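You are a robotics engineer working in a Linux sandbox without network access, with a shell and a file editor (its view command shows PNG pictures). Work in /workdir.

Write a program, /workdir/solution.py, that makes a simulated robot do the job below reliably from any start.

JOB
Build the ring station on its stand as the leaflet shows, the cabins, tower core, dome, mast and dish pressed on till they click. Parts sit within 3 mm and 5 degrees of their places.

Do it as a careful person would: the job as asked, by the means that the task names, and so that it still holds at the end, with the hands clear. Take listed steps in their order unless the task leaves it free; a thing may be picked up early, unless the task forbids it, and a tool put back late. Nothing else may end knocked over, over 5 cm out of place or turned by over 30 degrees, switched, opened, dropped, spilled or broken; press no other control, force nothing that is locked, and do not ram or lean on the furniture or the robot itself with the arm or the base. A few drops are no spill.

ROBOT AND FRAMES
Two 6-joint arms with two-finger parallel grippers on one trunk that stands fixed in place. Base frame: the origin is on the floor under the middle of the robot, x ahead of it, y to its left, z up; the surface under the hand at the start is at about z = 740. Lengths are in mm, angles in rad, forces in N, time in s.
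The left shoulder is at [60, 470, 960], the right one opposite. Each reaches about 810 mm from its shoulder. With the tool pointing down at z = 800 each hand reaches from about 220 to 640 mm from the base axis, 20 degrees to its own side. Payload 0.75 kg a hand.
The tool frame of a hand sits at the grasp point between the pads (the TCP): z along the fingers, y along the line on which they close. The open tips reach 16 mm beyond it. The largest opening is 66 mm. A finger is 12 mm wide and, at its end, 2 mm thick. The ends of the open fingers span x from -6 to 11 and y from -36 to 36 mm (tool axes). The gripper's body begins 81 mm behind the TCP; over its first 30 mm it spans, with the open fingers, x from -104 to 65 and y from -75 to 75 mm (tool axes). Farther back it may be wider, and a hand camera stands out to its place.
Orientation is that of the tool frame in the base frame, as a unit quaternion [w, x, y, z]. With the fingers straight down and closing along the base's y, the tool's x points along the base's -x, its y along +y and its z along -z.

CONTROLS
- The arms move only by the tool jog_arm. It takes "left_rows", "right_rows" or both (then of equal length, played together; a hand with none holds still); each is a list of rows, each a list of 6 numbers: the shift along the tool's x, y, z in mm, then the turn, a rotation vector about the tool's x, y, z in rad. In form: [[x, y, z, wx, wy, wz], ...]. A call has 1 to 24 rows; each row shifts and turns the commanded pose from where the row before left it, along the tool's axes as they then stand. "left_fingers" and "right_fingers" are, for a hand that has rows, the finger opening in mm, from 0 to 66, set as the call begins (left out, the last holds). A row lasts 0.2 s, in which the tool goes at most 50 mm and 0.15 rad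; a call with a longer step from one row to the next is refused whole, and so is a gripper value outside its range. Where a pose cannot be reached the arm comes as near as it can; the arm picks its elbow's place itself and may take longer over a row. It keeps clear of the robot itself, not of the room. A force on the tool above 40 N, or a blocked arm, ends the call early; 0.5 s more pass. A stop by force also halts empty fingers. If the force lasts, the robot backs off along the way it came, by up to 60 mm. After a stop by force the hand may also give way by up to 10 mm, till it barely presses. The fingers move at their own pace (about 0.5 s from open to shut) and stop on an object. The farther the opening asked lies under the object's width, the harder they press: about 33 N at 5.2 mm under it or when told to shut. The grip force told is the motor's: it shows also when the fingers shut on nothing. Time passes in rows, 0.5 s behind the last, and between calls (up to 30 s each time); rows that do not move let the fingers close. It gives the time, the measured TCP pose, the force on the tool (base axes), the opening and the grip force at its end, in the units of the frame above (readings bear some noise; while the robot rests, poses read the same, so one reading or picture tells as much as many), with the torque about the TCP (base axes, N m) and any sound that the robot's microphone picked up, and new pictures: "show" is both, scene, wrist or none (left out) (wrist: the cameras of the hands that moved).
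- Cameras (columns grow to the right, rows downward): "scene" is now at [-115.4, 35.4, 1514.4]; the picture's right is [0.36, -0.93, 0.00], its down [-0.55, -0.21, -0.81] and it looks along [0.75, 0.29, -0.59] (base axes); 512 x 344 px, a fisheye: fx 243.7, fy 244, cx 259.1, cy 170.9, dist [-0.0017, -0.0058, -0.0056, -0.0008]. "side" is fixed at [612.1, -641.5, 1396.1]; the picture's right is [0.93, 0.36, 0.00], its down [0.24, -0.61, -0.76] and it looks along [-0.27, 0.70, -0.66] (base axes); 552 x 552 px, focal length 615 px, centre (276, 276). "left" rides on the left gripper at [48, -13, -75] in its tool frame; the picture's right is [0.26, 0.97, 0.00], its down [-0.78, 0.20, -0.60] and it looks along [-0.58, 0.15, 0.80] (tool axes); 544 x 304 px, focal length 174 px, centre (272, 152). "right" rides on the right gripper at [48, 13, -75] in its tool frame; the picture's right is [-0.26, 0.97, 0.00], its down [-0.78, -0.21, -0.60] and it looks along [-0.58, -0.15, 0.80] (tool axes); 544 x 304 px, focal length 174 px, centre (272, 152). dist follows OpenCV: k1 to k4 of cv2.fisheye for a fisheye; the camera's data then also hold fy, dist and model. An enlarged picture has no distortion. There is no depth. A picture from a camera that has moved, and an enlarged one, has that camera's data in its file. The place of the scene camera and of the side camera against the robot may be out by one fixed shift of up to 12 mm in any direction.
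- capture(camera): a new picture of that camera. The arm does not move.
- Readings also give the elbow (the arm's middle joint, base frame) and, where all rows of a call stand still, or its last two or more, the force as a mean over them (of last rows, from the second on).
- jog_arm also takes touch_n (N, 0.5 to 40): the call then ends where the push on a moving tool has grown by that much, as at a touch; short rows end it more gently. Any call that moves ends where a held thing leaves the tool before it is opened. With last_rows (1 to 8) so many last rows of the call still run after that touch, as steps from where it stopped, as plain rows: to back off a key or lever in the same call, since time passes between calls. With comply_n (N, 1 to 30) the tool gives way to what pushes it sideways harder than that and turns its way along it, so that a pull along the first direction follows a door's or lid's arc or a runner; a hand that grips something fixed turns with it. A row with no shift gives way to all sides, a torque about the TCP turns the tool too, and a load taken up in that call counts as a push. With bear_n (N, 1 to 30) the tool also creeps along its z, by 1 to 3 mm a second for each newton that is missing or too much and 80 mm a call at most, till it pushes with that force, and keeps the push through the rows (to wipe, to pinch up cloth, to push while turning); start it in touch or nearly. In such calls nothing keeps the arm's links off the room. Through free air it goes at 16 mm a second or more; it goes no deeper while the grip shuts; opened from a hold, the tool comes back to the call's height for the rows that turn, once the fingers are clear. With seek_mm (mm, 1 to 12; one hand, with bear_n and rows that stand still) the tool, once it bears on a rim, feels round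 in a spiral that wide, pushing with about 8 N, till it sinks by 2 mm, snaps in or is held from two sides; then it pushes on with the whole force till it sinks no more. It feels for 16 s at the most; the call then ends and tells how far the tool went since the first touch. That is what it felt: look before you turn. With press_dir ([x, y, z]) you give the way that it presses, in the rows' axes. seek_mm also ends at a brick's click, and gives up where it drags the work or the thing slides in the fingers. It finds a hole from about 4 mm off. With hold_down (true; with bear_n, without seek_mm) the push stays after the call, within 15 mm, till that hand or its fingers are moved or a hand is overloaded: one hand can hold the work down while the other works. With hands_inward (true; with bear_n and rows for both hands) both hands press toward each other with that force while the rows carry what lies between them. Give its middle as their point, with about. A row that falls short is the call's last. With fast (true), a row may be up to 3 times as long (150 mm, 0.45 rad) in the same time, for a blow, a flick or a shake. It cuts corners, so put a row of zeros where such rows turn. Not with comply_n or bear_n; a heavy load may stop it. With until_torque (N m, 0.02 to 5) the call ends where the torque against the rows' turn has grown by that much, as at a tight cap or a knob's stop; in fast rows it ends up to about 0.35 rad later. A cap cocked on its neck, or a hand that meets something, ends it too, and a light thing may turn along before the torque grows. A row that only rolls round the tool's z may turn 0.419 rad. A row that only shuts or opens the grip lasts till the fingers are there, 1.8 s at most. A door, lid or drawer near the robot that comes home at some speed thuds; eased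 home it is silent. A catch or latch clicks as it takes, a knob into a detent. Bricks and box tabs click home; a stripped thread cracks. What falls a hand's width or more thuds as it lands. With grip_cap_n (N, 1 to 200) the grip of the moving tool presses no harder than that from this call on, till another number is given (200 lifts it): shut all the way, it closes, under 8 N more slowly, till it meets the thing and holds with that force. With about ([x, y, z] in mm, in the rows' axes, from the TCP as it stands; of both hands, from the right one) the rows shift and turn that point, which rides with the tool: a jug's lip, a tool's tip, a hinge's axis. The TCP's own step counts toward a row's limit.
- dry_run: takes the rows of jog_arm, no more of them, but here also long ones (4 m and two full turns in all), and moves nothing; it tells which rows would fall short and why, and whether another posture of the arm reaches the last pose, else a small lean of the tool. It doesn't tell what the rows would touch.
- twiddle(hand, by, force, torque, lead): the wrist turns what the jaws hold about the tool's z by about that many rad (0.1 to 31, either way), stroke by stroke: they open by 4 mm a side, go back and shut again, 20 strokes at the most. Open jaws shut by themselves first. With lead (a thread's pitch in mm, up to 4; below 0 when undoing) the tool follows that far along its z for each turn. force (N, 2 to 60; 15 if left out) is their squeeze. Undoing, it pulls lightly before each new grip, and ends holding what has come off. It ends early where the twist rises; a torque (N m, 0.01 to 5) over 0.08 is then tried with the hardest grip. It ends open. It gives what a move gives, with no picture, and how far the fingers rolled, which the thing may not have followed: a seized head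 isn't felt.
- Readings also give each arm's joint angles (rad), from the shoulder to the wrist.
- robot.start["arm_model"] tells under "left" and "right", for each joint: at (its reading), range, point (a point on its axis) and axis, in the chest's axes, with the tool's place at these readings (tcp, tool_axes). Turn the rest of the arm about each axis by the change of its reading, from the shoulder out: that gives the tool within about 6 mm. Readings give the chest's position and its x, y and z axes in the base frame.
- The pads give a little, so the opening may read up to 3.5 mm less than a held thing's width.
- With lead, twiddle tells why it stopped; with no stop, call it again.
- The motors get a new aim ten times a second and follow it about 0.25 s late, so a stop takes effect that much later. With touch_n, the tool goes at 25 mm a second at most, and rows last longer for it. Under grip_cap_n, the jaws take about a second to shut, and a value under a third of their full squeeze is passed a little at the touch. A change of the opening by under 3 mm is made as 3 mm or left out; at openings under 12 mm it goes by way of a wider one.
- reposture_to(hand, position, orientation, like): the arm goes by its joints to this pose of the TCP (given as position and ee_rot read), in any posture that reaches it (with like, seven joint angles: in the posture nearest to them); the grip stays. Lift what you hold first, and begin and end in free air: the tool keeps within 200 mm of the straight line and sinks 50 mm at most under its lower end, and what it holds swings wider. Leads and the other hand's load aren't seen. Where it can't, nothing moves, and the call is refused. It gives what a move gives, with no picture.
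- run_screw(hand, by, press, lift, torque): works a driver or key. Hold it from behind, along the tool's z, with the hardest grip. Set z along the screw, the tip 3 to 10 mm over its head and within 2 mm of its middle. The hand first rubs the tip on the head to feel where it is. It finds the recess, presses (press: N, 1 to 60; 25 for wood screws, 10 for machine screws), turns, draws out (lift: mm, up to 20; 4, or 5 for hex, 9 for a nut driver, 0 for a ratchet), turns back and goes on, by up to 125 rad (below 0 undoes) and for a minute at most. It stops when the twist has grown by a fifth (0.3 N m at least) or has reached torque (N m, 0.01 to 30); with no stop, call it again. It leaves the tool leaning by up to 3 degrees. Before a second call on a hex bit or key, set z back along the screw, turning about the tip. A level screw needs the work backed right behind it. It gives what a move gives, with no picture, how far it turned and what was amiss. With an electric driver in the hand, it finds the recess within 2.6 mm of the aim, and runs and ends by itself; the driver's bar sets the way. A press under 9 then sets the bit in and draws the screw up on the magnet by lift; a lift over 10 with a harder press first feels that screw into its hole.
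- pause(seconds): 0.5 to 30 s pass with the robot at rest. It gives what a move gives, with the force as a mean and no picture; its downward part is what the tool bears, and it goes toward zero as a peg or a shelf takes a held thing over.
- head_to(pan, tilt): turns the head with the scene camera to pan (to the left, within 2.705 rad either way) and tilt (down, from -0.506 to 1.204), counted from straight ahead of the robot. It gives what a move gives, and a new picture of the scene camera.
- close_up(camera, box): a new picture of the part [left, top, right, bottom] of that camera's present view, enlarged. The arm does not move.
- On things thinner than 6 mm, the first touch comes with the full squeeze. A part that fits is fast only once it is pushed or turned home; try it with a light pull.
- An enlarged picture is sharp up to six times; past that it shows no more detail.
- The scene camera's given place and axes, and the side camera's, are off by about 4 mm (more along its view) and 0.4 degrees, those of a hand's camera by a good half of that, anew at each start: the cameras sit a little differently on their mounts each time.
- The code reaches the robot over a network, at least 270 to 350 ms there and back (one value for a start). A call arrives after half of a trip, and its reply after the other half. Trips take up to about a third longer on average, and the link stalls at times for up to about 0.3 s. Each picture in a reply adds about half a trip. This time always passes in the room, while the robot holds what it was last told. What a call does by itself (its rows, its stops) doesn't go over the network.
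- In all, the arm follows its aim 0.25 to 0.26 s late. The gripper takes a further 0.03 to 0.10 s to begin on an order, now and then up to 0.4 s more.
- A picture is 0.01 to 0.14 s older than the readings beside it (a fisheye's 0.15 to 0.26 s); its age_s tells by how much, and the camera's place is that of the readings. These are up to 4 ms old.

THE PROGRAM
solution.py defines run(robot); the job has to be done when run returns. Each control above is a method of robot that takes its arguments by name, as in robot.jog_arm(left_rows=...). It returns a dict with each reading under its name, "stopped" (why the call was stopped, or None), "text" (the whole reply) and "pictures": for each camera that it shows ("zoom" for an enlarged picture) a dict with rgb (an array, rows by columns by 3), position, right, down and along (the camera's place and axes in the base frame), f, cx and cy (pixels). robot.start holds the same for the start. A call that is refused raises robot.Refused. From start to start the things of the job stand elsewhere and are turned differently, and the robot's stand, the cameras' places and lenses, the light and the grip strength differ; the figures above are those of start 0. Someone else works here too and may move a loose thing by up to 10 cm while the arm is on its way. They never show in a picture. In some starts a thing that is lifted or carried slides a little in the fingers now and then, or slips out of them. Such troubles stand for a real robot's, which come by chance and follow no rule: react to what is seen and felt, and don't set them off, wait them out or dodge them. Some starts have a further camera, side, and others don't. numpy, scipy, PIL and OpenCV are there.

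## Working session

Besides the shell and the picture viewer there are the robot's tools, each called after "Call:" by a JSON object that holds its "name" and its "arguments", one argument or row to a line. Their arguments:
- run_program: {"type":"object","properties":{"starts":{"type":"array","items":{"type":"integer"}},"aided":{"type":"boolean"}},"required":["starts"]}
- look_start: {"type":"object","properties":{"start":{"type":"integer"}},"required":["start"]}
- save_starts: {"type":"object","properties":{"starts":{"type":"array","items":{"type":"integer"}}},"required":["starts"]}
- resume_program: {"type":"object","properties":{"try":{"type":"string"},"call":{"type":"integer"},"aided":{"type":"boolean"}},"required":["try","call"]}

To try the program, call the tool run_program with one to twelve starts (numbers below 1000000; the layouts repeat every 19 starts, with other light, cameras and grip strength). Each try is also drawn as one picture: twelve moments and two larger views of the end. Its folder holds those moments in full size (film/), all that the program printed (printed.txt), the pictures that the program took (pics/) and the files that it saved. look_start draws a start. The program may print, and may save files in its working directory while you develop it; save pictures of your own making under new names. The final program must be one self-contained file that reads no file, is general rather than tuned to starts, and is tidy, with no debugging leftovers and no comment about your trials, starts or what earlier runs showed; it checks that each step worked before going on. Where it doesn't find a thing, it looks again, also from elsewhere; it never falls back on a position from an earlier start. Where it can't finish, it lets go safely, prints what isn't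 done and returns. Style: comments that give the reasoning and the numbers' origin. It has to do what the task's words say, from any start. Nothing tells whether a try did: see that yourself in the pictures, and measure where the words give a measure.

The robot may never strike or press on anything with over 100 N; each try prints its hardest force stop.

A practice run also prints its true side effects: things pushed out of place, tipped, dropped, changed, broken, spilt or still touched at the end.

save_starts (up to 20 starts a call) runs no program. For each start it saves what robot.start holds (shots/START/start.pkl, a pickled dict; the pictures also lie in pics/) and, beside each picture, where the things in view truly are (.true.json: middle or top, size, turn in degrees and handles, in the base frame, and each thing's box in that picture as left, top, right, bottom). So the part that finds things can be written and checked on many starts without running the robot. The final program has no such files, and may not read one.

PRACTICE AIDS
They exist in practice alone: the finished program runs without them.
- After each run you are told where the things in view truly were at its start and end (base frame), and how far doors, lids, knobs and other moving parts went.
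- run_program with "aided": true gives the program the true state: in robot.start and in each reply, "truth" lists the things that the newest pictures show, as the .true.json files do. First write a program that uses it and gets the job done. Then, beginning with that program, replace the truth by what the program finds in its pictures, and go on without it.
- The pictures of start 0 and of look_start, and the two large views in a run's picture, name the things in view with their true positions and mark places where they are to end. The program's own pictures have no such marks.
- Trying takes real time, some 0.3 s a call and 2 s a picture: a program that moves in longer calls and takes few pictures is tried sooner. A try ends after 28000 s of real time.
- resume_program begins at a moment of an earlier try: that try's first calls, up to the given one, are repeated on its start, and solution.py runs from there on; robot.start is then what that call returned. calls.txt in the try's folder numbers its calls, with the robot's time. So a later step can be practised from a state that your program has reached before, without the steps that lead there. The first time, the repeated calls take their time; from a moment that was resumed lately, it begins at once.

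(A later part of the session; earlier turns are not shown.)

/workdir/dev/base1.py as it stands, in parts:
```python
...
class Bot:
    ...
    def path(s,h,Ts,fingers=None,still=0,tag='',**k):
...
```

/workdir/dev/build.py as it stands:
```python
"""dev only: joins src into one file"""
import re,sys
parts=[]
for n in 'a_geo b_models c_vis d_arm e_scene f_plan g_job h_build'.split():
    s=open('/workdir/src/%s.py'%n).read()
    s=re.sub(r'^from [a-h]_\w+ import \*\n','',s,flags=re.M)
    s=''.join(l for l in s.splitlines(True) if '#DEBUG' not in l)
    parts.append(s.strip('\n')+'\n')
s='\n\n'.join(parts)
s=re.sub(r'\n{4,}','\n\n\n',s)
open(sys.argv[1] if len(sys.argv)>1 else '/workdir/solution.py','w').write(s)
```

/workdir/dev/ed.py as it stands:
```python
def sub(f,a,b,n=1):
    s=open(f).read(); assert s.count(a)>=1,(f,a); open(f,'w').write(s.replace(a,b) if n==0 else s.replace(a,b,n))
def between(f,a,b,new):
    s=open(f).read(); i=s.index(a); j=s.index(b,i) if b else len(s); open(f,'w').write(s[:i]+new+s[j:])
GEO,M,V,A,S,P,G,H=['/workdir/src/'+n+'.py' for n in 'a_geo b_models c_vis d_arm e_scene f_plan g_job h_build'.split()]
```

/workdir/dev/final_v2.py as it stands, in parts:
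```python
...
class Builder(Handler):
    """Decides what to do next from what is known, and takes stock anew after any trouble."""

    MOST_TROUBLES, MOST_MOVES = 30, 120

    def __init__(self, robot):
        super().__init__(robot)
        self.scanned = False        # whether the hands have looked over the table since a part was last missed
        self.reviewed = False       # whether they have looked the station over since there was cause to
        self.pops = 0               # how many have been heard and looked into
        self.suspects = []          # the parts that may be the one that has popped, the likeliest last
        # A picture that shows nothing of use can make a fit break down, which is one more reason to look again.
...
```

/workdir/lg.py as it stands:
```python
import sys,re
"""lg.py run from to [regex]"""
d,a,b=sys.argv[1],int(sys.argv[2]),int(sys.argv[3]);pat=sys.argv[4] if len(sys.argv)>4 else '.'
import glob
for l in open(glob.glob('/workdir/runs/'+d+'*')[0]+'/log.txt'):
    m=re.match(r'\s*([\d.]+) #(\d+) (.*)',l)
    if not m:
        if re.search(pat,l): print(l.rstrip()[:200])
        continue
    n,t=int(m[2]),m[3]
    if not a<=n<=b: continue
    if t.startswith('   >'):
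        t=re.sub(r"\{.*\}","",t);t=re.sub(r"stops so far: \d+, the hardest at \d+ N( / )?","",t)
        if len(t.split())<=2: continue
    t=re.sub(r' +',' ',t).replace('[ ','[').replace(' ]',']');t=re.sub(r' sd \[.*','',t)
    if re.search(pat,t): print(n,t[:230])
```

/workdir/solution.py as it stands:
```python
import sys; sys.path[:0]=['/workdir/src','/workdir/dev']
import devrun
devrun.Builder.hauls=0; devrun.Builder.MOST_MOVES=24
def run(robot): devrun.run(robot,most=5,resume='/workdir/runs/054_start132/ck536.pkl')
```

```bash
cd /workdir; python3 lg.py 055_start132 536 1200 'TROUBLE|heard|pick|checkpoint cabin|gripped' | cut -c1-140 | head -50; python3 - <<'E'
import sys
sys.path.insert(0,'/workdir/dev')
from ed import *
sub(H,"    MOST_TROUBLES, MOST_MOVES = 30, 120","    MOST_TROUBLES, MOST_MOVES = 20, 80      # the 15 parts with their looks and presses take some 30 moves")
E
python3 dev/build.py; cp solution.py dev/final_v3.py; awk 'length>130' solution.py; grep -c -E 'say\(|DEBUG' solution.py; python3 -m pyflakes solution.py 2>&1 | head; python3 -c "import solution"; diff dev/final_v2.py solution.py
```

```text
536 == checkpoint cabin 7 cpu 2
539 pick left cabin cost 1.3 lean 21 width 19.7 skew [0. 0. 0.] [495.16 29.94 801.46] relay
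549 gripped 19.5
568 == checkpoint cabin 7 cpu 14
573 pick left cabin cost 1.7 lean 14 width 19.7 skew [0. 0. 0.] [472.49 38.93 801.38] relay
583 gripped 19.5
584  > jog_arm heard: pop
632  > reposture_to heard: snap
636 == checkpoint cabin 7 cpu 28
643 pick right cabin cost 19.5 lean 21 width 19.7 skew [0. 0. 0.] [413.16 0.66 745.99] relay
653 gripped 19.5
668 == checkpoint cabin 7 cpu 34
675 pick left cabin cost 10.1 lean 48 width 41.5 skew [0. 0. 0.] [451.96 -81.31 746.55] 
685 gripped 41.2
707  > reposture_to heard: snap
717 pick right core cost 3.5 lean 42 width 28 skew [0. 0. 0.] [498.06 -198.14 755.11] 
725 gripped 26.5
749  > reposture_to heard: snap
757 pick right deck cost 3.3 lean 42 width 50 skew [0. 0. 0.] [502.58 -291.79 751.21] 
767 gripped 48.5
812 pick right dome cost 4.6 lean 42 width 34 skew [0. 0. 0.] [556.03 -205.22 751.26] 
822 gripped 32.5
845  > reposture_to heard: snap
854 pick right mast cost 4.0 lean 42 width 9.6 skew [0. 0. 0.] [426.76 -302.96 751.52] 
864 gripped 8.5
887  > reposture_to heard: snap
896 pick right dish cost 3.2 lean 42 width 36 skew [0. 0. 0.] [370.51 -250.11 753.56] 
904 gripped 34.5
927  > reposture_to heard: snap
935 pick right panel cost 4.4 lean 45 width 32 skew [0. 0. 0.] [612.78 -187.58 814.7] 
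943 gripped 31.0
979 pick left panel cost 6.0 lean 56 width 32 skew [0. 0. 0.] [537.57 4.77 856.76] 
987 gripped 31.0
1016 pick left panel cost 6.0 lean 49 width 32 skew [0. 0. 0.] [537.41 4.36 856.38] 
1023 gripped 31.0
1058 pick right panel cost 4.8 lean 49 width 3 skew [0. 0. 0.] [608.28 -274.35 811.5] 
1068 gripped 2.0
0
python3.13: No module named pyflakes
1644a1645,1646
> LAST_RESORT = 30.       # the least cost of a move that doesn't lead on to fitting the part
> HAUL = 35.      # how far the stand is drawn at a time, well within the 50 mm that things may end out of place
1778c1780
<         extra = norm(middles - (380, 0, TABLE), axis=1) / 100 + 9 * (norm(middles - thing.centre, axis=1) < 60) + 30
---
>         extra = norm(middles - (380, 0, TABLE), axis=1) / 100 + 9 * (norm(middles - thing.centre, axis=1) < 60) + LAST_RESORT
1807c1809
<                 cost, b, k = Choices(arm, space, options, poses, .5, picking=True).winner([30] * len(options))
---
>                 cost, b, k = Choices(arm, space, options, poses, .5, picking=True).winner([LAST_RESORT] * len(options))
1810a1813,1831
>     def in_reach(self, kind):
>         """Whether a hand could put a part of that kind into an open place, if it held it as it liked."""
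>         space, places = Space(self.scene, *self.scene.loose), self.scene.open_places(kind)
>         options = [g for rest in {0, *RELAY_RESTS.get(kind.name, ())} for g in grasps(kind, rest)]
>         return any(np.isfinite(self.fittings(arm, kind, options, places, space).winner([0] * len(options))[0])
>                    for arm in self.arms)
> 
>     def hauling(self):
>         """Draws the stand toward the robot by a cabin that has clicked, best by the leading one, which turns it least."""
>         scene, plans = self.scene, []
>         around, ways = Space(scene, scene.stand, *scene.built), [about_z(a)[:3, 0] * -HAUL for a in rad([0, 25, -25, 50, -50])]
>         way = next((w for w in ways if around.part_gap(scene.stand.kind, shift(*w) @ scene.stand.T) > 2), None)
>         for thing, arm in product(scene.built, self.arms):
>             if way is not None and thing.kind.name == 'cabin' and thing.clicked:
>                 askew = 3 * angle(way, (thing.centre - scene.stand.centre) * (1, 1, 0))
>                 plans += [Plan(cost + askew + arm.strain(shift(*way) @ T @ g.G), arm, thing, g, T, shift(*way) @ T, None)
>                           for cost, g, T in self.picks(arm, thing, Space(scene, thing))]
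>         return cheapest(plans)
> 
2090a2112
>         self.place = thing.place        # where on the stand it was taken from, if from there
2188c2210,2211
<     def pick(self, plan):
---
>     def close_on(self, plan):
>         """Comes down round the thing and shuts the fingers. Gives it as held."""
2215a2239,2243
>         return Held(thing, grasp, moved @ plan.source, P)
> 
>     def pick(self, plan):
>         arm, thing, way_out = plan.arm, plan.thing, self.scene.way_out(plan.thing)
>         arm.held, taken = self.close_on(plan), arm.tool()
2218d2245
<         arm.held, taken = Held(thing, grasp, moved @ plan.source, P), arm.tool()
2225,2226c2252,2253
<             self.let_go(arm, grasp.opening)
<             raise Trouble(f'the tray came up with the {kind.name}')
---
>             self.let_go(arm, plan.grasp.opening)
>             raise Trouble(f'the tray came up with the {thing.kind.name}')
2240a2268,2279
>     def haul(self, plan):
>         """Takes the station by a cabin and slides it over the table."""
>         arm, way, before = plan.arm, (plan.target - plan.source)[:3, 3], self.scene.stand.T
>         self.travel(arm, self.look_pose(arm, plan), 66)
>         plan.source = self.find_station(arm) @ inv(before) @ plan.source
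>         self.close_on(plan)
>         try:
>             arm.line(shift(*way) @ arm.tool(), 4)
>         finally:
>             self.let_go(arm, plan.grasp.opening)
>         self.scene.move_stand(shift(*way) @ self.scene.stand.T)
> 
2370d2408
<         held.thing.T = self.scene.resting(held.kind, shift(*-arm.miss(T, foot)[:2], 0) @ plan.target)
2372,2374c2410,2418
<         held.thing.fallen = False
<         self.scene.loose.append(held.thing)
<         self.let_go(arm, release_opening(T, held.width, differ(held.thing.T, plan.target, 99, 20)))
---
>         if held.place is not None and plan.target is held.source:       # it has gone back onto the stand
>             self.scene.put_on(held.thing, held.place)
>             self.let_go(arm, held.width + 2 * RELEASE)
>             self.check_fitted(arm, held.thing)
>         else:
>             held.thing.T = self.scene.resting(held.kind, shift(*-arm.miss(T, foot)[:2], 0) @ plan.target)
>             held.thing.fallen = False
>             self.scene.loose.append(held.thing)
>             self.let_go(arm, release_opening(T, held.width, differ(held.thing.T, plan.target, 99, 20)))
2520c2564
<     MOST_TROUBLES, MOST_MOVES = 30, 120
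---
>     MOST_TROUBLES, MOST_MOVES = 20, 80      # the 15 parts with their looks and presses take some 30 moves
2526a2571
>         self.hauls = 0              # how often the stand has been drawn nearer
2632a2678,2686
>     def draw_stand_nearer(self):
>         """Only a stand that has been pushed off has places out of reach; three hauls undo the longest push."""
>         plan = self.hauls < 3 and self.planner.hauling()
>         if not plan:
>             raise Trouble(f'no hand can get to the place for the {self.scene.due().name}')
>         self.hauls += 1
>         self.haul(plan)
>         self.take_stock()
> 
2635a2690,2692
>         if (plan is None or plan.cost > LAST_RESORT) and not self.planner.in_reach(things[0].kind):
>             self.draw_stand_nearer()
>             return
```

View /workdir/runs/055_start132/film.png

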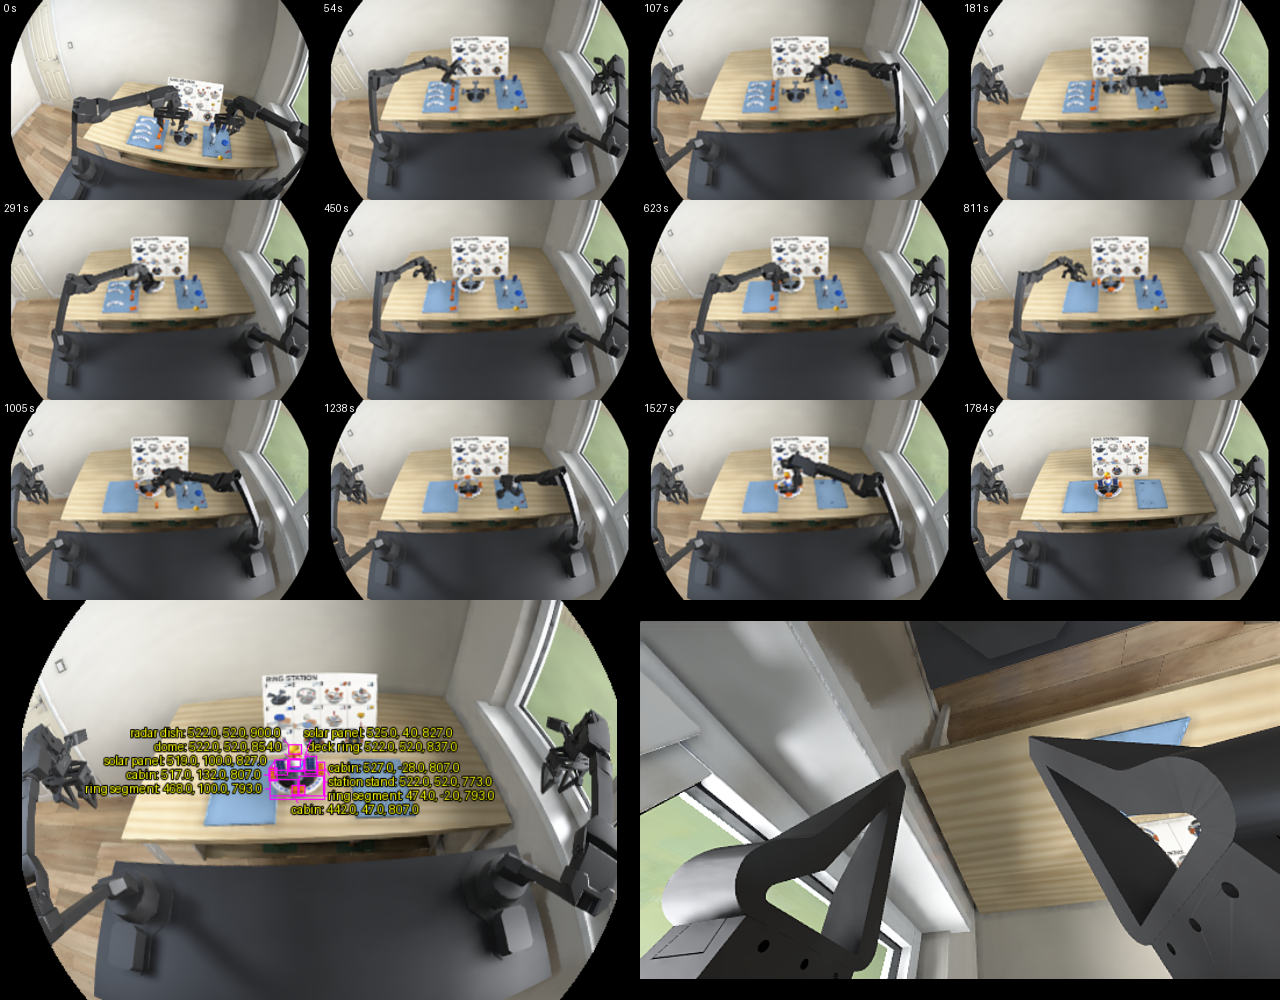

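```bash
cd /workdir; python3 - <<'E'
import sys
sys.path.insert(0,'/workdir/dev')
from ed import *
sub(P,"# how far the stand is drawn at a time, well within the 50 mm that things may end out of place","# how far the stand is drawn at a time: little, so that it moves no farther than it must")
E
python3 dev/build.py; cp solution.py dev/final_v3.py; awk 'length>130' solution.py; python3 -c "import solution"; head -3 solution.py
```

```text
"""Builds the ring station on its stand, in the order of the leaflet's steps.

The head camera finds the stand, the trays and the parts by fitting models of them to its picture. The
```

Call:
{"name": "run_program", "arguments": {
  "starts": [144,145,146,147,148,149,150,151,152,153,154,155]
}}

```text
start 144: the program ran to its end; ended at 1563 s after 1024 calls; force stops 0; side effects: none; picture: runs/056_start144/film.png
truly, at the start (base frame, mm): station stand middle [418.0, -61.0, 773.0], turned -15.0 degrees; ring segment middle [609.0, 189.0, 745.0], turned 63.0 degrees; cabin middle [493.0, 228.0, 754.0], turned 106.0 degrees; ring segment middle [438.0, 237.0, 750.0], turned -89.0 degrees; cabin middle [470.0, 108.0, 754.0], turned 169.0 degrees; ring segment middle [380.0, 236.0, 750.0], turned -89.0 degrees; cabin middle [365.0, 121.0, 754.0], turned -89.0 degrees; ring segment middle [322.0, 235.0, 750.0], turned -89.0 degrees; cabin middle [301.0, 121.0, 754.0], turned -89.0 degrees; deck ring middle [421.0, -349.0, 750.0], turned 79.0 degrees; solar panel middle [496.0, -245.0, 785.0], turned -90.0 degrees; solar panel middle [496.0, -335.0, 785.0], turned -90.0 degrees; tower core middle [415.0, -214.0, 759.0], turned -53.0 degrees; dome middle [298.0, -267.0, 756.0], turned 57.0 degrees;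 mast middle [415.0, -274.0, 751.0], turned 134.0 degrees; radar dish middle [319.0, -341.0, 754.0], turned -33.0 degrees
truly, at the end (base frame, mm): station stand middle [418.0, -61.0, 773.0], turned -15.0 degrees; ring segment middle [453.0, -124.0, 793.0], turned -151.0 degrees; cabin middle [340.0, -39.0, 807.0], turned 164.0 degrees; ring segment middle [382.0, 2.0, 793.0], turned 30.0 degrees; cabin middle [439.0, 16.0, 807.0], turned -105.0 degrees; ring segment middle [481.0, -25.0, 793.0], turned -61.0 degrees; cabin middle [396.0, -138.0, 807.0], turned 75.0 degrees; ring segment middle [355.0, -96.0, 793.0], turned 120.0 degrees; cabin middle [495.0, -82.0, 807.0], turned 164.0 degrees; deck ring middle [417.0, -61.0, 837.0], turned 149.0 degrees; solar panel middle [464.0, -74.0, 827.0], turned -15.0 degrees; solar panel middle [371.0, -49.0, 827.0], turned -15.0 degrees; tower core middle [418.0, -61.0, 820.0], turned -11.0 degrees; dome middle [418.0, -61.0, 854.0], turned -114.0 degrees; mast middle [418.0, -61.0, 877.0], turned -75.0 degrees; radar dish middle [418.0, -61.0, 900.0], turned 161.0 degrees
Taking stock: the cabin would not go on.
The station is built.

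start 145: the program ran to its end; ended at 1478 s after 891 calls; force stops 0; side effects: none; picture: runs/056_start145/film.png
truly, at the start (base frame, mm): station stand middle [486.0, -4.0, 773.0], turned 0.0 degrees; ring segment middle [554.0, 273.0, 750.0], turned -90.0 degrees; cabin middle [548.0, 180.0, 754.0], turned 67.0 degrees; ring segment middle [496.0, 273.0, 750.0], turned -90.0 degrees; cabin middle [486.0, 159.0, 754.0], turned -90.0 degrees; ring segment middle [438.0, 273.0, 750.0], turned -90.0 degrees; cabin middle [422.0, 158.0, 754.0], turned -90.0 degrees; ring segment middle [380.0, 272.0, 750.0], turned -90.0 degrees; cabin middle [358.0, 158.0, 754.0], turned -90.0 degrees; deck ring middle [467.0, -295.0, 750.0], turned -85.0 degrees; solar panel middle [533.0, -202.0, 785.0], turned -85.0 degrees; solar panel middle [541.0, -292.0, 785.0], turned -85.0 degrees; tower core middle [482.0, -218.0, 759.0], turned -123.0 degrees; dome middle [330.0, -203.0, 756.0], turned -97.0 degrees; mast middle [552.0, -138.0, 751.0], turned 113.0 degrees; radar dish middle [351.0, -291.0, 754.0], turned -136.0 degrees
truly, at the end (base frame, mm): station stand middle [485.0, -4.0, 773.0], turned 0.0 degrees; ring segment middle [536.0, 47.0, 793.0], turned -45.0 degrees; cabin middle [565.0, -4.0, 807.0], turned 1.0 degrees; ring segment middle [434.0, 47.0, 793.0], turned 45.0 degrees; cabin middle [485.0, 76.0, 807.0], turned -90.0 degrees; ring segment middle [434.0, -55.0, 793.0], turned 135.0 degrees; cabin middle [405.0, -4.0, 807.0], turned 0.0 degrees; ring segment middle [536.0, -55.0, 793.0], turned -135.0 degrees; cabin middle [485.0, -84.0, 807.0], turned -89.0 degrees; deck ring middle [485.0, -4.0, 837.0], turned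 -165.0 degrees; solar panel middle [533.0, -5.0, 827.0], turned -180.0 degrees; solar panel middle [437.0, -5.0, 827.0], turned 0.0 degrees; tower core middle [485.0, -4.0, 820.0], turned -89.0 degrees; dome middle [485.0, -4.0, 854.0], turned 70.0 degrees; mast middle [485.0, -4.0, 877.0], turned 62.0 degrees; radar dish middle [485.0, -4.0, 900.0], turned 71.0 degrees
The station is built.

start 146: the program ran to its end; ended at 1470 s after 908 calls; force stops 1, the hardest at 40 N; side effects: none; picture: runs/056_start146/film.png
truly, at the start (base frame, mm): station stand middle [477.0, -59.0, 773.0], turned -92.0 degrees; ring segment middle [550.0, 242.0, 750.0], turned -93.0 degrees; cabin middle [540.0, 129.0, 754.0], turned -93.0 degrees; ring segment middle [492.0, 246.0, 750.0], turned -93.0 degrees; cabin middle [476.0, 132.0, 754.0], turned -93.0 degrees; ring segment middle [435.0, 249.0, 750.0], turned -93.0 degrees; cabin middle [412.0, 136.0, 754.0], turned -93.0 degrees; ring segment middle [377.0, 252.0, 750.0], turned -93.0 degrees; cabin middle [329.0, 195.0, 754.0], turned -10.0 degrees; deck ring middle [472.0, -332.0, 750.0], turned -90.0 degrees; solar panel middle [546.0, -245.0, 785.0], turned -90.0 degrees; solar panel middle [546.0, -335.0, 785.0], turned -90.0 degrees; tower core middle [501.0, -265.0, 759.0], turned 129.0 degrees; dome middle [410.0, -254.0, 756.0], turned -109.0 degrees; mast middle [277.0, -368.0, 746.0], turned 131.0 degrees; radar dish middle [346.0, -334.0, 754.0], turned 56.0 degrees
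truly, at the end (base frame, mm): station stand middle [476.0, -59.0, 773.0], turned -93.0 degrees; ring segment middle [530.0, -11.0, 793.0], turned -48.0 degrees; cabin middle [397.0, -55.0, 807.0], turned 177.0 degrees; ring segment middle [428.0, -5.0, 793.0], turned 42.0 degrees; cabin middle [472.0, -139.0, 807.0], turned -93.0 degrees; ring segment middle [524.0, -113.0, 793.0], turned -138.0 degrees; cabin middle [481.0, 20.0, 807.0], turned 86.0 degrees; ring segment middle [422.0, -107.0, 793.0], turned 132.0 degrees; cabin middle [556.0, -64.0, 807.0], turned -4.0 degrees; deck ring middle [476.0, -60.0, 837.0], turned 81.0 degrees; solar panel middle [480.0, -11.0, 827.0], turned -93.0 degrees; solar panel middle [474.0, -107.0, 827.0], turned 87.0 degrees; tower core middle [476.0, -59.0, 820.0], turned 174.0 degrees; dome middle [476.0, -59.0, 854.0], turned 52.0 degrees; mast middle [476.0, -59.0, 877.0], turned 89.0 degrees; radar dish middle [476.0, -59.0, 900.0], turned -56.0 degrees
Taking stock: stopped (right hand): the force on the tool passed its limit at 40 N (the readings are from after the stop); the commanded pose is now the measured one.
The station is built.

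start 147: the program ran to its end; ended at 1540 s after 985 calls; force stops 0; side effects: none; picture: runs/056_start147/film.png
truly, at the start (base frame, mm): station stand middle [477.0, -56.0, 773.0], turned -84.0 degrees; ring segment middle [608.0, 238.0, 750.0], turned -94.0 degrees; cabin middle [596.0, 125.0, 754.0], turned -94.0 degrees; ring segment middle [550.0, 242.0, 750.0], turned -94.0 degrees; cabin middle [532.0, 129.0, 754.0], turned -94.0 degrees; ring segment middle [492.0, 246.0, 750.0], turned -94.0 degrees; cabin middle [468.0, 133.0, 754.0], turned -94.0 degrees; ring segment middle [408.0, 271.0, 750.0], turned 51.0 degrees; cabin middle [415.0, 183.0, 754.0], turned -83.0 degrees; deck ring middle [522.0, -332.0, 750.0], turned -90.0 degrees; solar panel middle [596.0, -245.0, 785.0], turned -90.0 degrees; solar panel middle [596.0, -335.0, 785.0], turned -90.0 degrees; tower core middle [523.0, -269.0, 759.0], turned 91.0 degrees; dome middle [453.0, -283.0, 756.0], turned -16.0 degrees; mast middle [438.0, -407.0, 746.0], turned -132.0 degrees; radar dish middle [361.0, -319.0, 749.0], turned -50.0 degrees
truly, at the end (base frame, mm): station stand middle [477.0, -56.0, 773.0], turned -85.0 degrees; ring segment middle [523.0, 0.0, 793.0], turned -40.0 degrees; cabin middle [556.0, -48.0, 807.0], turned -175.0 degrees; ring segment middle [532.0, -102.0, 793.0], turned -130.0 degrees; cabin middle [469.0, 24.0, 807.0], turned -85.0 degrees; ring segment middle [421.0, -10.0, 793.0], turned 50.0 degrees; cabin middle [484.0, -135.0, 807.0], turned 95.0 degrees; ring segment middle [430.0, -111.0, 793.0], turned 140.0 degrees; cabin middle [397.0, -63.0, 807.0], turned 6.0 degrees; deck ring middle [477.0, -56.0, 837.0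], turned 140.0 degrees; solar panel middle [472.0, -8.0, 827.0], turned -85.0 degrees; solar panel middle [482.0, -103.0, 827.0], turned -85.0 degrees; tower core middle [477.0, -56.0, 820.0], turned 143.0 degrees; dome middle [477.0, -56.0, 854.0], turned -148.0 degrees; mast middle [477.0, -56.0, 877.0], turned -87.0 degrees; radar dish middle [477.0, -56.0, 900.0], turned 148.0 degrees
Taking stock: the cabin has moved.
The station is built.

start 148: the program ran to its end; ended at 1564 s after 916 calls; force stops 0; side effects: none; picture: runs/056_start148/film.png
truly, at the start (base frame, mm): station stand middle [429.0, -14.0, 773.0], turned -92.0 degrees; ring segment middle [551.0, 294.0, 750.0], turned -90.0 degrees; cabin middle [548.0, 180.0, 754.0], turned -90.0 degrees; ring segment middle [493.0, 293.0, 750.0], turned -90.0 degrees; cabin middle [484.0, 179.0, 754.0], turned -90.0 degrees; ring segment middle [435.0, 293.0, 750.0], turned -90.0 degrees; cabin middle [420.0, 179.0, 754.0], turned -90.0 degrees; ring segment middle [377.0, 292.0, 750.0], turned -90.0 degrees; cabin middle [334.0, 187.0, 754.0], turned 31.0 degrees; deck ring middle [484.0, -293.0, 750.0], turned -72.0 degrees; solar panel middle [540.0, -196.0, 785.0], turned -92.0 degrees; solar panel middle [537.0, -286.0, 785.0], turned -92.0 degrees; tower core middle [507.0, -197.0, 759.0], turned -48.0 degrees; dome middle [428.0, -194.0, 756.0], turned -127.0 degrees; mast middle [379.0, -266.0, 751.0], turned 143.0 degrees; radar dish middle [341.0, -345.0, 749.0], turned 17.0 degrees
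truly, at the end (base frame, mm): station stand middle [429.0, -14.0, 773.0], turned -92.0 degrees; ring segment middle [380.0, 39.0, 793.0], turned 43.0 degrees; cabin middle [509.0, -17.0, 807.0], turned 178.0 degrees; ring segment middle [482.0, 35.0, 793.0], turned -47.0 degrees; cabin middle [426.0, -94.0, 807.0], turned -92.0 degrees; ring segment middle [478.0, -67.0, 793.0], turned -137.0 degrees; cabin middle [432.0, 66.0, 807.0], turned 88.0 degrees; ring segment middle [376.0, -63.0, 793.0], turned 133.0 degrees; cabin middle [349.0, -10.0, 807.0], turned 178.0 degrees; deck ring middle [429.0, -14.0, 837.0], turned -169.0 degrees; solar panel middle [432.0, 34.0, 827.0], turned -92.0 degrees; solar panel middle [428.0, -62.0, 827.0], turned 88.0 degrees; tower core middle [429.0, -14.0, 820.0], turned -73.0 degrees; dome middle [429.0, -14.0, 854.0], turned 88.0 degrees; mast middle [429.0, -14.0, 877.0], turned -78.0 degrees; radar dish middle [429.0, -14.0, 900.0], turned -145.0 degrees
Taking stock: something lies where the segment was to go.
Taking stock: the cabin has moved.
Taking stock: the core is not where it was.
The station is built.

start 149: the program ran to its end; ended at 1394 s after 851 calls; force stops 0; side effects: none; picture: runs/056_start149/film.png
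truly, at the start (base frame, mm): station stand middle [501.0, 41.0, 773.0], turned -94.0 degrees; ring segment middle [725.0, 335.0, 745.0], turned 97.0 degrees; cabin middle [596.0, 212.0, 754.0], turned -90.0 degrees; ring segment middle [542.0, 326.0, 750.0], turned -90.0 degrees; cabin middle [532.0, 212.0, 754.0], turned -90.0 degrees; ring segment middle [484.0, 326.0, 750.0], turned -90.0 degrees; cabin middle [468.0, 212.0, 754.0], turned -90.0 degrees; ring segment middle [387.0, 324.0, 750.0], turned 87.0 degrees; cabin middle [404.0, 212.0, 754.0], turned -90.0 degrees; deck ring middle [522.0, -232.0, 750.0], turned -90.0 degrees; solar panel middle [596.0, -145.0, 785.0], turned -90.0 degrees; solar panel middle [596.0, -235.0, 785.0], turned -90.0 degrees; tower core middle [480.0, -139.0, 759.0], turned -151.0 degrees; dome middle [554.0, -140.0, 756.0], turned -125.0 degrees; mast middle [437.0, -159.0, 751.0], turned -147.0 degrees; radar dish middle [381.0, -260.0, 754.0], turned -1.0 degrees
truly, at the end (base frame, mm): station stand middle [502.0, 41.0, 773.0], turned -94.0 degrees; ring segment middle [549.0, -14.0, 793.0], turned -139.0 degrees; cabin middle [581.0, 35.0, 807.0], turned -4.0 degrees; ring segment middle [556.0, 88.0, 793.0], turned -49.0 degrees; cabin middle [422.0, 47.0, 807.0], turned 176.0 degrees; ring segment middle [454.0, 95.0, 793.0], turned 41.0 degrees; cabin middle [507.0, 121.0, 807.0], turned 86.0 degrees; ring segment middle [447.0, -7.0, 793.0], turned 131.0 degrees; cabin middle [496.0, -39.0, 807.0], turned -94.0 degrees; deck ring middle [502.0, 41.0, 837.0], turned 9.0 degrees; solar panel middle [499.0, -7.0, 827.0], turned -94.0 degrees; solar panel middle [506.0, 89.0, 827.0], turned -94.0 degrees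; tower core middle [502.0, 41.0, 820.0], turned 180.0 degrees; dome middle [502.0, 41.0, 854.0], turned -61.0 degrees; mast middle [502.0, 41.0, 877.0], turned 178.0 degrees; radar dish middle [502.0, 41.0, 900.0], turned 145.0 degrees
Taking stock: the segment has moved.
The station is built.

start 150: the program ran to its end; ended at 1471 s after 899 calls; force stops 0; side effects: none; picture: runs/056_start150/film.png
truly, at the start (base frame, mm): station stand middle [518.0, -54.0, 773.0], turned -89.0 degrees; ring segment middle [600.0, 226.0, 750.0], turned -90.0 degrees; cabin middle [596.0, 112.0, 754.0], turned -90.0 degrees; ring segment middle [542.0, 226.0, 750.0], turned -90.0 degrees; cabin middle [532.0, 112.0, 754.0], turned -90.0 degrees; ring segment middle [484.0, 226.0, 750.0], turned -90.0 degrees; cabin middle [468.0, 112.0, 754.0], turned -90.0 degrees; ring segment middle [428.0, 238.0, 750.0], turned 99.0 degrees; cabin middle [394.0, 150.0, 754.0], turned -70.0 degrees; deck ring middle [458.0, -313.0, 750.0], turned -115.0 degrees; solar panel middle [596.0, -245.0, 785.0], turned -90.0 degrees; solar panel middle [596.0, -335.0, 785.0], turned -90.0 degrees; tower core middle [391.0, -295.0, 759.0], turned 21.0 degrees; dome middle [430.0, -232.0, 756.0], turned -90.0 degrees; mast middle [430.0, -192.0, 754.0], turned -178.0 degrees; radar dish middle [349.0, -229.0, 751.0], turned 107.0 degrees
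truly, at the end (base frame, mm): station stand middle [518.0, -53.0, 773.0], turned -88.0 degrees; ring segment middle [570.0, -103.0, 793.0], turned -133.0 degrees; cabin middle [516.0, 27.0, 807.0], turned -89.0 degrees; ring segment middle [466.0, -3.0, 793.0], turned 46.0 degrees; cabin middle [520.0, -133.0, 807.0], turned 92.0 degrees; ring segment middle [469.0, -106.0, 793.0], turned 137.0 degrees; cabin middle [598.0, -51.0, 807.0], turned -179.0 degrees; ring segment middle [568.0, -1.0, 793.0], turned -43.0 degrees; cabin middle [438.0, -55.0, 807.0], turned 2.0 degrees; deck ring middle [518.0, -53.0, 837.0], turned 76.0 degrees; solar panel middle [517.0, -5.0, 827.0], turned -88.0 degrees; solar panel middle [521.0, -101.0, 827.0], turned -88.0 degrees; tower core middle [518.0, -53.0, 820.0], turned 177.0 degrees; dome middle [518.0, -53.0, 854.0], turned 12.0 degrees; mast middle [518.0, -53.0, 877.0], turned -179.0 degrees; radar dish middle [518.0, -53.0, 900.0], turned -16.0 degrees
Taking stock: the core is not where it was.
The station is built.

start 151: the program ran to its end; ended at 1376 s after 834 calls; force stops 0; side effects: none; picture: runs/056_start151/film.png
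truly, at the start (base frame, mm): station stand middle [489.0, 4.0, 773.0], turned -91.0 degrees; ring segment middle [600.0, 276.0, 750.0], turned -90.0 degrees; cabin middle [596.0, 162.0, 754.0], turned -90.0 degrees; ring segment middle [540.0, 294.0, 750.0], turned -97.0 degrees; cabin middle [532.0, 162.0, 754.0], turned -90.0 degrees; ring segment middle [484.0, 276.0, 750.0], turned -90.0 degrees; cabin middle [468.0, 162.0, 754.0], turned -90.0 degrees; ring segment middle [426.0, 276.0, 750.0], turned -90.0 degrees; cabin middle [381.0, 148.0, 754.0], turned -164.0 degrees; deck ring middle [490.0, -291.0, 750.0], turned 58.0 degrees; solar panel middle [596.0, -189.0, 785.0], turned -91.0 degrees; solar panel middle [595.0, -279.0, 785.0], turned -91.0 degrees; tower core middle [476.0, -194.0, 759.0], turned -139.0 degrees; dome middle [543.0, -204.0, 756.0], turned -180.0 degrees; mast middle [414.0, -303.0, 751.0], turned -154.0 degrees; radar dish middle [360.0, -248.0, 749.0], turned 32.0 degrees
truly, at the end (base frame, mm): station stand middle [489.0, 4.0, 773.0], turned -91.0 degrees; ring segment middle [539.0, -48.0, 793.0], turned -136.0 degrees; cabin middle [488.0, -76.0, 807.0], turned -91.0 degrees; ring segment middle [541.0, 54.0, 793.0], turned -46.0 degrees; cabin middle [490.0, 84.0, 807.0], turned -91.0 degrees; ring segment middle [439.0, 56.0, 793.0], turned 44.0 degrees; cabin middle [409.0, 5.0, 807.0], turned -1.0 degrees; ring segment middle [437.0, -46.0, 793.0], turned 134.0 degrees; cabin middle [569.0, 3.0, 807.0], turned 179.0 degrees; deck ring middle [489.0, 4.0, 837.0], turned -166.0 degrees; solar panel middle [489.0, 52.0, 827.0], turned -90.0 degrees; solar panel middle [489.0, -44.0, 827.0], turned -91.0 degrees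; tower core middle [489.0, 4.0, 820.0], turned 180.0 degrees; dome middle [489.0, 4.0, 854.0], turned -122.0 degrees; mast middle [489.0, 4.0, 877.0], turned 74.0 degrees; radar dish middle [489.0, 4.0, 900.0], turned -174.0 degrees
The station is built.

start 152: the program ran to its end; ended at 1465 s after 905 calls; force stops 0; side effects: none; picture: runs/056_start152/film.png
truly, at the start (base frame, mm): station stand middle [431.0, -8.0, 773.0], turned 87.0 degrees; ring segment middle [625.0, 283.0, 745.0], turned 60.0 degrees; cabin middle [546.0, 162.0, 754.0], turned -90.0 degrees; ring segment middle [492.0, 276.0, 750.0], turned -90.0 degrees; cabin middle [482.0, 162.0, 754.0], turned -90.0 degrees; ring segment middle [434.0, 276.0, 750.0], turned -90.0 degrees; cabin middle [418.0, 162.0, 754.0], turned -90.0 degrees; ring segment middle [376.0, 276.0, 750.0], turned -90.0 degrees; cabin middle [354.0, 162.0, 754.0], turned -90.0 degrees; deck ring middle [474.0, -258.0, 750.0], turned -21.0 degrees; solar panel middle [537.0, -186.0, 785.0], turned -88.0 degrees; solar panel middle [540.0, -276.0, 785.0], turned -88.0 degrees; tower core middle [487.0, -166.0, 759.0], turned -118.0 degrees; dome middle [402.0, -197.0, 756.0], turned 81.0 degrees; mast middle [417.0, -249.0, 751.0], turned -97.0 degrees; radar dish middle [344.0, -210.0, 754.0], turned -17.0 degrees
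truly, at the end (base frame, mm): station stand middle [431.0, -7.0, 773.0], turned 87.0 degrees; ring segment middle [480.0, -60.0, 793.0], turned -138.0 degrees; cabin middle [511.0, -10.0, 807.0], turned 177.0 degrees; ring segment middle [382.0, 46.0, 793.0], turned 42.0 degrees; cabin middle [435.0, 73.0, 807.0], turned 87.0 degrees; ring segment middle [485.0, 42.0, 793.0], turned -48.0 degrees; cabin middle [351.0, -3.0, 807.0], turned -3.0 degrees; ring segment middle [378.0, -56.0, 793.0], turned 132.0 degrees; cabin middle [428.0, -87.0, 807.0], turned -92.0 degrees; deck ring middle [431.0, -7.0, 837.0], turned 168.0 degrees; solar panel middle [433.0, 41.0, 827.0], turned -93.0 degrees; solar panel middle [429.0, -55.0, 827.0], turned 87.0 degrees; tower core middle [431.0, -7.0, 820.0], turned -52.0 degrees; dome middle [431.0, -7.0, 854.0], turned -72.0 degrees; mast middle [431.0, -7.0, 877.0], turned -78.0 degrees; radar dish middle [431.0, -7.0, 900.0], turned -151.0 degrees
Taking stock: the segment has moved.
Taking stock: no hand can take the segment.
The station is built.

start 153: the program ran to its end; ended at 1400 s after 829 calls; force stops 0; side effects: none; picture: runs/056_start153/film.png
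truly, at the start (base frame, mm): station stand middle [433.0, -14.0, 773.0], turned -100.0 degrees; ring segment middle [622.0, 231.0, 745.0], turned -81.0 degrees; cabin middle [535.0, 174.0, 754.0], turned -87.0 degrees; ring segment middle [477.0, 285.0, 750.0], turned -87.0 degrees; cabin middle [470.0, 184.0, 754.0], turned 172.0 degrees; ring segment middle [419.0, 283.0, 750.0], turned -87.0 degrees; cabin middle [407.0, 168.0, 754.0], turned -87.0 degrees; ring segment middle [331.0, 290.0, 750.0], turned 54.0 degrees; cabin middle [343.0, 165.0, 754.0], turned -87.0 degrees; deck ring middle [478.0, -290.0, 750.0], turned 88.0 degrees; solar panel middle [546.0, -195.0, 785.0], turned -90.0 degrees; solar panel middle [546.0, -285.0, 785.0], turned -90.0 degrees; tower core middle [378.0, -162.0, 759.0], turned -106.0 degrees; dome middle [417.0, -217.0, 756.0], turned 64.0 degrees; mast middle [354.0, -180.0, 751.0], turned 171.0 degrees; radar dish middle [340.0, -316.0, 754.0], turned -173.0 degrees
truly, at the end (base frame, mm): station stand middle [432.0, -13.0, 773.0], turned -100.0 degrees; ring segment middle [492.0, 28.0, 793.0], turned -55.0 degrees; cabin middle [418.0, -92.0, 807.0], turned -100.0 degrees; ring segment middle [391.0, 46.0, 793.0], turned 35.0 degrees; cabin middle [354.0, 1.0, 807.0], turned -10.0 degrees; ring segment middle [373.0, -55.0, 793.0], turned 125.0 degrees; cabin middle [447.0, 65.0, 807.0], turned 80.0 degrees; ring segment middle [474.0, -73.0, 793.0], turned -145.0 degrees; cabin middle [511.0, -27.0, 807.0], turned -11.0 degrees; deck ring middle [432.0, -14.0, 837.0], turned -74.0 degrees; solar panel middle [440.0, 34.0, 827.0], turned -100.0 degrees; solar panel middle [424.0, -60.0, 827.0], turned 80.0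 degrees; tower core middle [432.0, -13.0, 820.0], turned -82.0 degrees; dome middle [432.0, -13.0, 854.0], turned -63.0 degrees; mast middle [432.0, -13.0, 877.0], turned 6.0 degrees; radar dish middle [432.0, -13.0, 900.0], turned -3.0 degrees
Taking stock: the cabin has moved.
The station is built.

start 154: the program ran to its end; ended at 1591 s after 938 calls; force stops 0; side effects: none; picture: runs/056_start154/film.png
truly, at the start (base frame, mm): station stand middle [506.0, -56.0, 773.0], turned -89.0 degrees; ring segment middle [665.0, 270.0, 745.0], turned 109.0 degrees; cabin middle [588.0, 127.0, 754.0], turned -90.0 degrees; ring segment middle [534.0, 241.0, 750.0], turned -90.0 degrees; cabin middle [524.0, 127.0, 754.0], turned -90.0 degrees; ring segment middle [476.0, 241.0, 750.0], turned -90.0 degrees; cabin middle [458.0, 144.0, 754.0], turned 95.0 degrees; ring segment middle [418.0, 240.0, 750.0], turned -90.0 degrees; cabin middle [383.0, 129.0, 754.0], turned -10.0 degrees; deck ring middle [515.0, -299.0, 750.0], turned 138.0 degrees; solar panel middle [596.0, -239.0, 785.0], turned -93.0 degrees; solar panel middle [591.0, -329.0, 785.0], turned -93.0 degrees; tower core middle [501.0, -207.0, 759.0], turned -123.0 degrees; dome middle [431.0, -216.0, 756.0], turned -93.0 degrees; mast middle [449.0, -329.0, 751.0], turned -76.0 degrees; radar dish middle [393.0, -337.0, 754.0], turned -8.0 degrees
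truly, at the end (base frame, mm): station stand middle [506.0, -56.0, 773.0], turned -90.0 degrees; ring segment middle [557.0, -107.0, 793.0], turned -135.0 degrees; cabin middle [505.0, 24.0, 807.0], turned -90.0 degrees; ring segment middle [557.0, -5.0, 793.0], turned -45.0 degrees; cabin middle [586.0, -56.0, 807.0], turned -180.0 degrees; ring segment middle [455.0, -5.0, 793.0], turned 45.0 degrees; cabin middle [506.0, -136.0, 807.0], turned 91.0 degrees; ring segment middle [455.0, -107.0, 793.0], turned 135.0 degrees; cabin middle [426.0, -56.0, 807.0], turned -180.0 degrees; deck ring middle [505.0, -56.0, 837.0], turned 118.0 degrees; solar panel middle [505.0, -8.0, 827.0], turned -90.0 degrees; solar panel middle [507.0, -104.0, 827.0], turned -90.0 degrees; tower core middle [506.0, -56.0, 820.0], turned -66.0 degrees; dome middle [506.0, -56.0, 854.0], turned 52.0 degrees; mast middle [506.0, -56.0, 877.0], turned -90.0 degrees; radar dish middle [506.0, -56.0, 900.0], turned -131.0 degrees
Taking stock: the segment has moved.
The station is built.

start 155: the program ran to its end; ended at 1542 s after 980 calls; force stops 0; side effects: none; picture: runs/056_start155/film.png
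truly, at the start (base frame, mm): station stand middle [368.0, -16.0, 773.0], turned 78.0 degrees; ring segment middle [578.0, 302.0, 745.0], turned -76.0 degrees; cabin middle [496.0, 162.0, 754.0], turned -90.0 degrees; ring segment middle [464.0, 290.0, 750.0], turned -72.0 degrees; cabin middle [432.0, 162.0, 754.0], turned -90.0 degrees; ring segment middle [384.0, 276.0, 750.0], turned -90.0 degrees; cabin middle [368.0, 162.0, 754.0], turned -90.0 degrees; ring segment middle [307.0, 314.0, 750.0], turned 49.0 degrees; cabin middle [304.0, 162.0, 754.0], turned -90.0 degrees; deck ring middle [420.0, -273.0, 750.0], turned -73.0 degrees; solar panel middle [491.0, -205.0, 785.0], turned -87.0 degrees; solar panel middle [496.0, -295.0, 785.0], turned -87.0 degrees; tower core middle [383.0, -185.0, 759.0], turned 61.0 degrees; dome middle [300.0, -340.0, 756.0], turned -66.0 degrees; mast middle [418.0, -217.0, 751.0], turned -139.0 degrees; radar dish middle [355.0, -272.0, 754.0], turned -73.0 degrees
truly, at the end (base frame, mm): station stand middle [368.0, -15.0, 773.0], turned 78.0 degrees; ring segment middle [429.0, 24.0, 793.0], turned -57.0 degrees; cabin middle [385.0, 63.0, 807.0], turned -102.0 degrees; ring segment middle [408.0, -76.0, 793.0], turned -147.0 degrees; cabin middle [447.0, -32.0, 807.0], turned -11.0 degrees; ring segment middle [308.0, -54.0, 793.0], turned 123.0 degrees; cabin middle [352.0, -93.0, 807.0], turned -102.0 degrees; ring segment middle [329.0, 46.0, 793.0], turned 33.0 degrees; cabin middle [290.0, 1.0, 807.0], turned -11.0 degrees; deck ring middle [368.0, -15.0, 837.0], turned -162.0 degrees; solar panel middle [359.0, -62.0, 827.0], turned -102.0 degrees; solar panel middle [379.0, 32.0, 827.0], turned -102.0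 degrees; tower core middle [368.0, -15.0, 820.0], turned -101.0 degrees; dome middle [368.0, -15.0, 854.0], turned -178.0 degrees; mast middle [368.0, -15.0, 877.0], turned -98.0 degrees; radar dish middle [368.0, -15.0, 900.0], turned -179.0 degrees
Taking stock: the mast was not caught.
Taking stock: the mast was not caught.
Taking stock: the mast was not caught.
Taking stock: the mast was not caught.
The station is built.
```

```bash
cd /workdir && cmp solution.py dev/final_v3.py && echo same && python3 -m py_compile solution.py && wc -l solution.py && ls runs | tail -14 && cat runs/056_start146/printed.txt | tail -40 && grep -n -i "stop\|force" runs/056_start146/calls.txt | head -20
```

```text
same
2754 solution.py
054_start132
055_start132
056_start144
056_start145
056_start146
056_start147
056_start148
056_start149
056_start150
056_start151
056_start152
056_start153
056_start154
056_start155
Taking stock: stopped (right hand): the force on the tool passed its limit at 40 N (the readings are from after the stop); the commanded pose is now the measured one.
The station is built.
```

View /workdir/runs/056_start146/film.png

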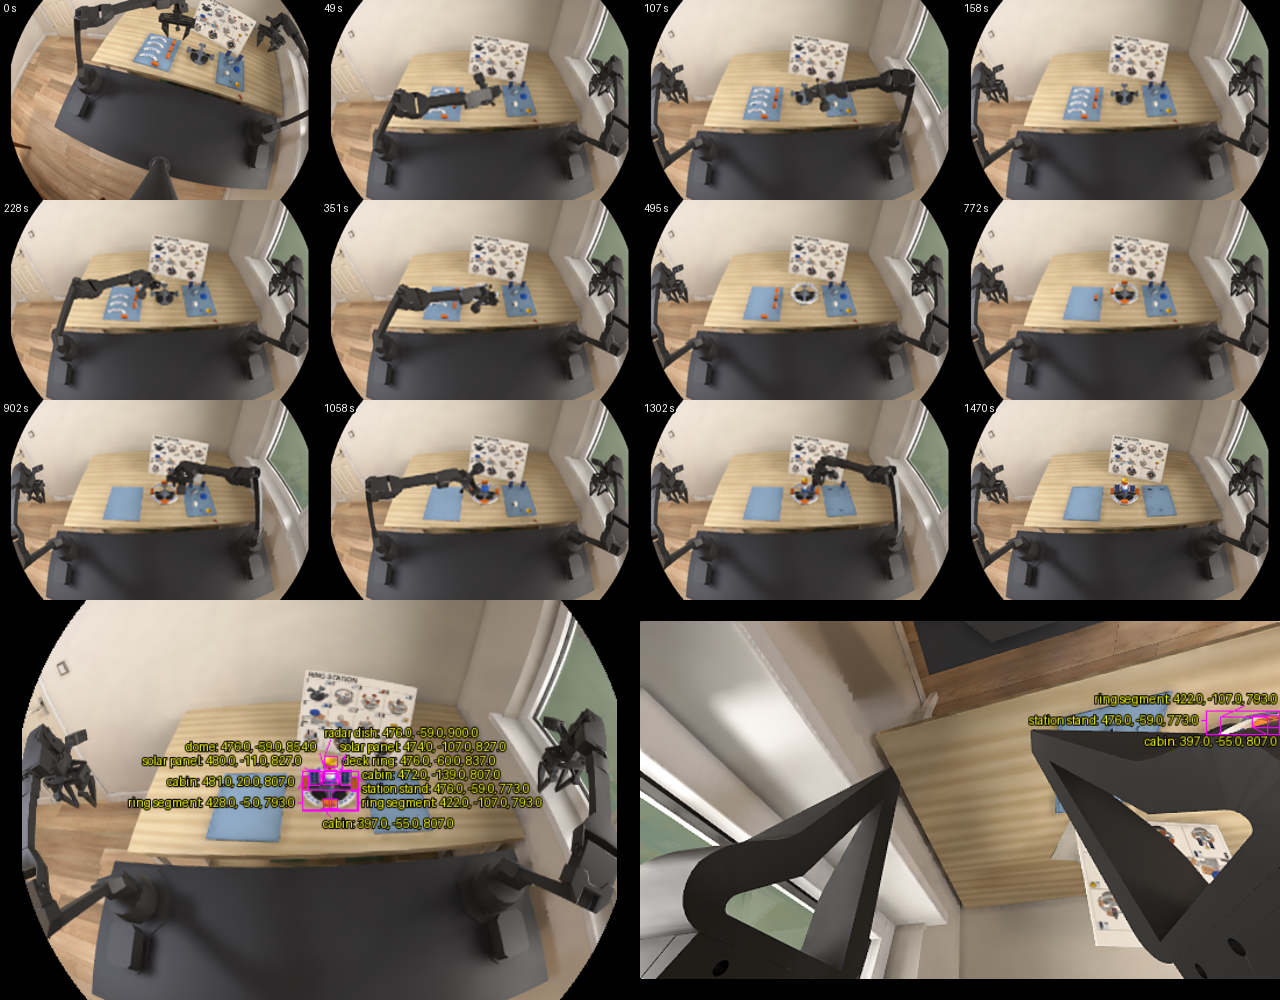

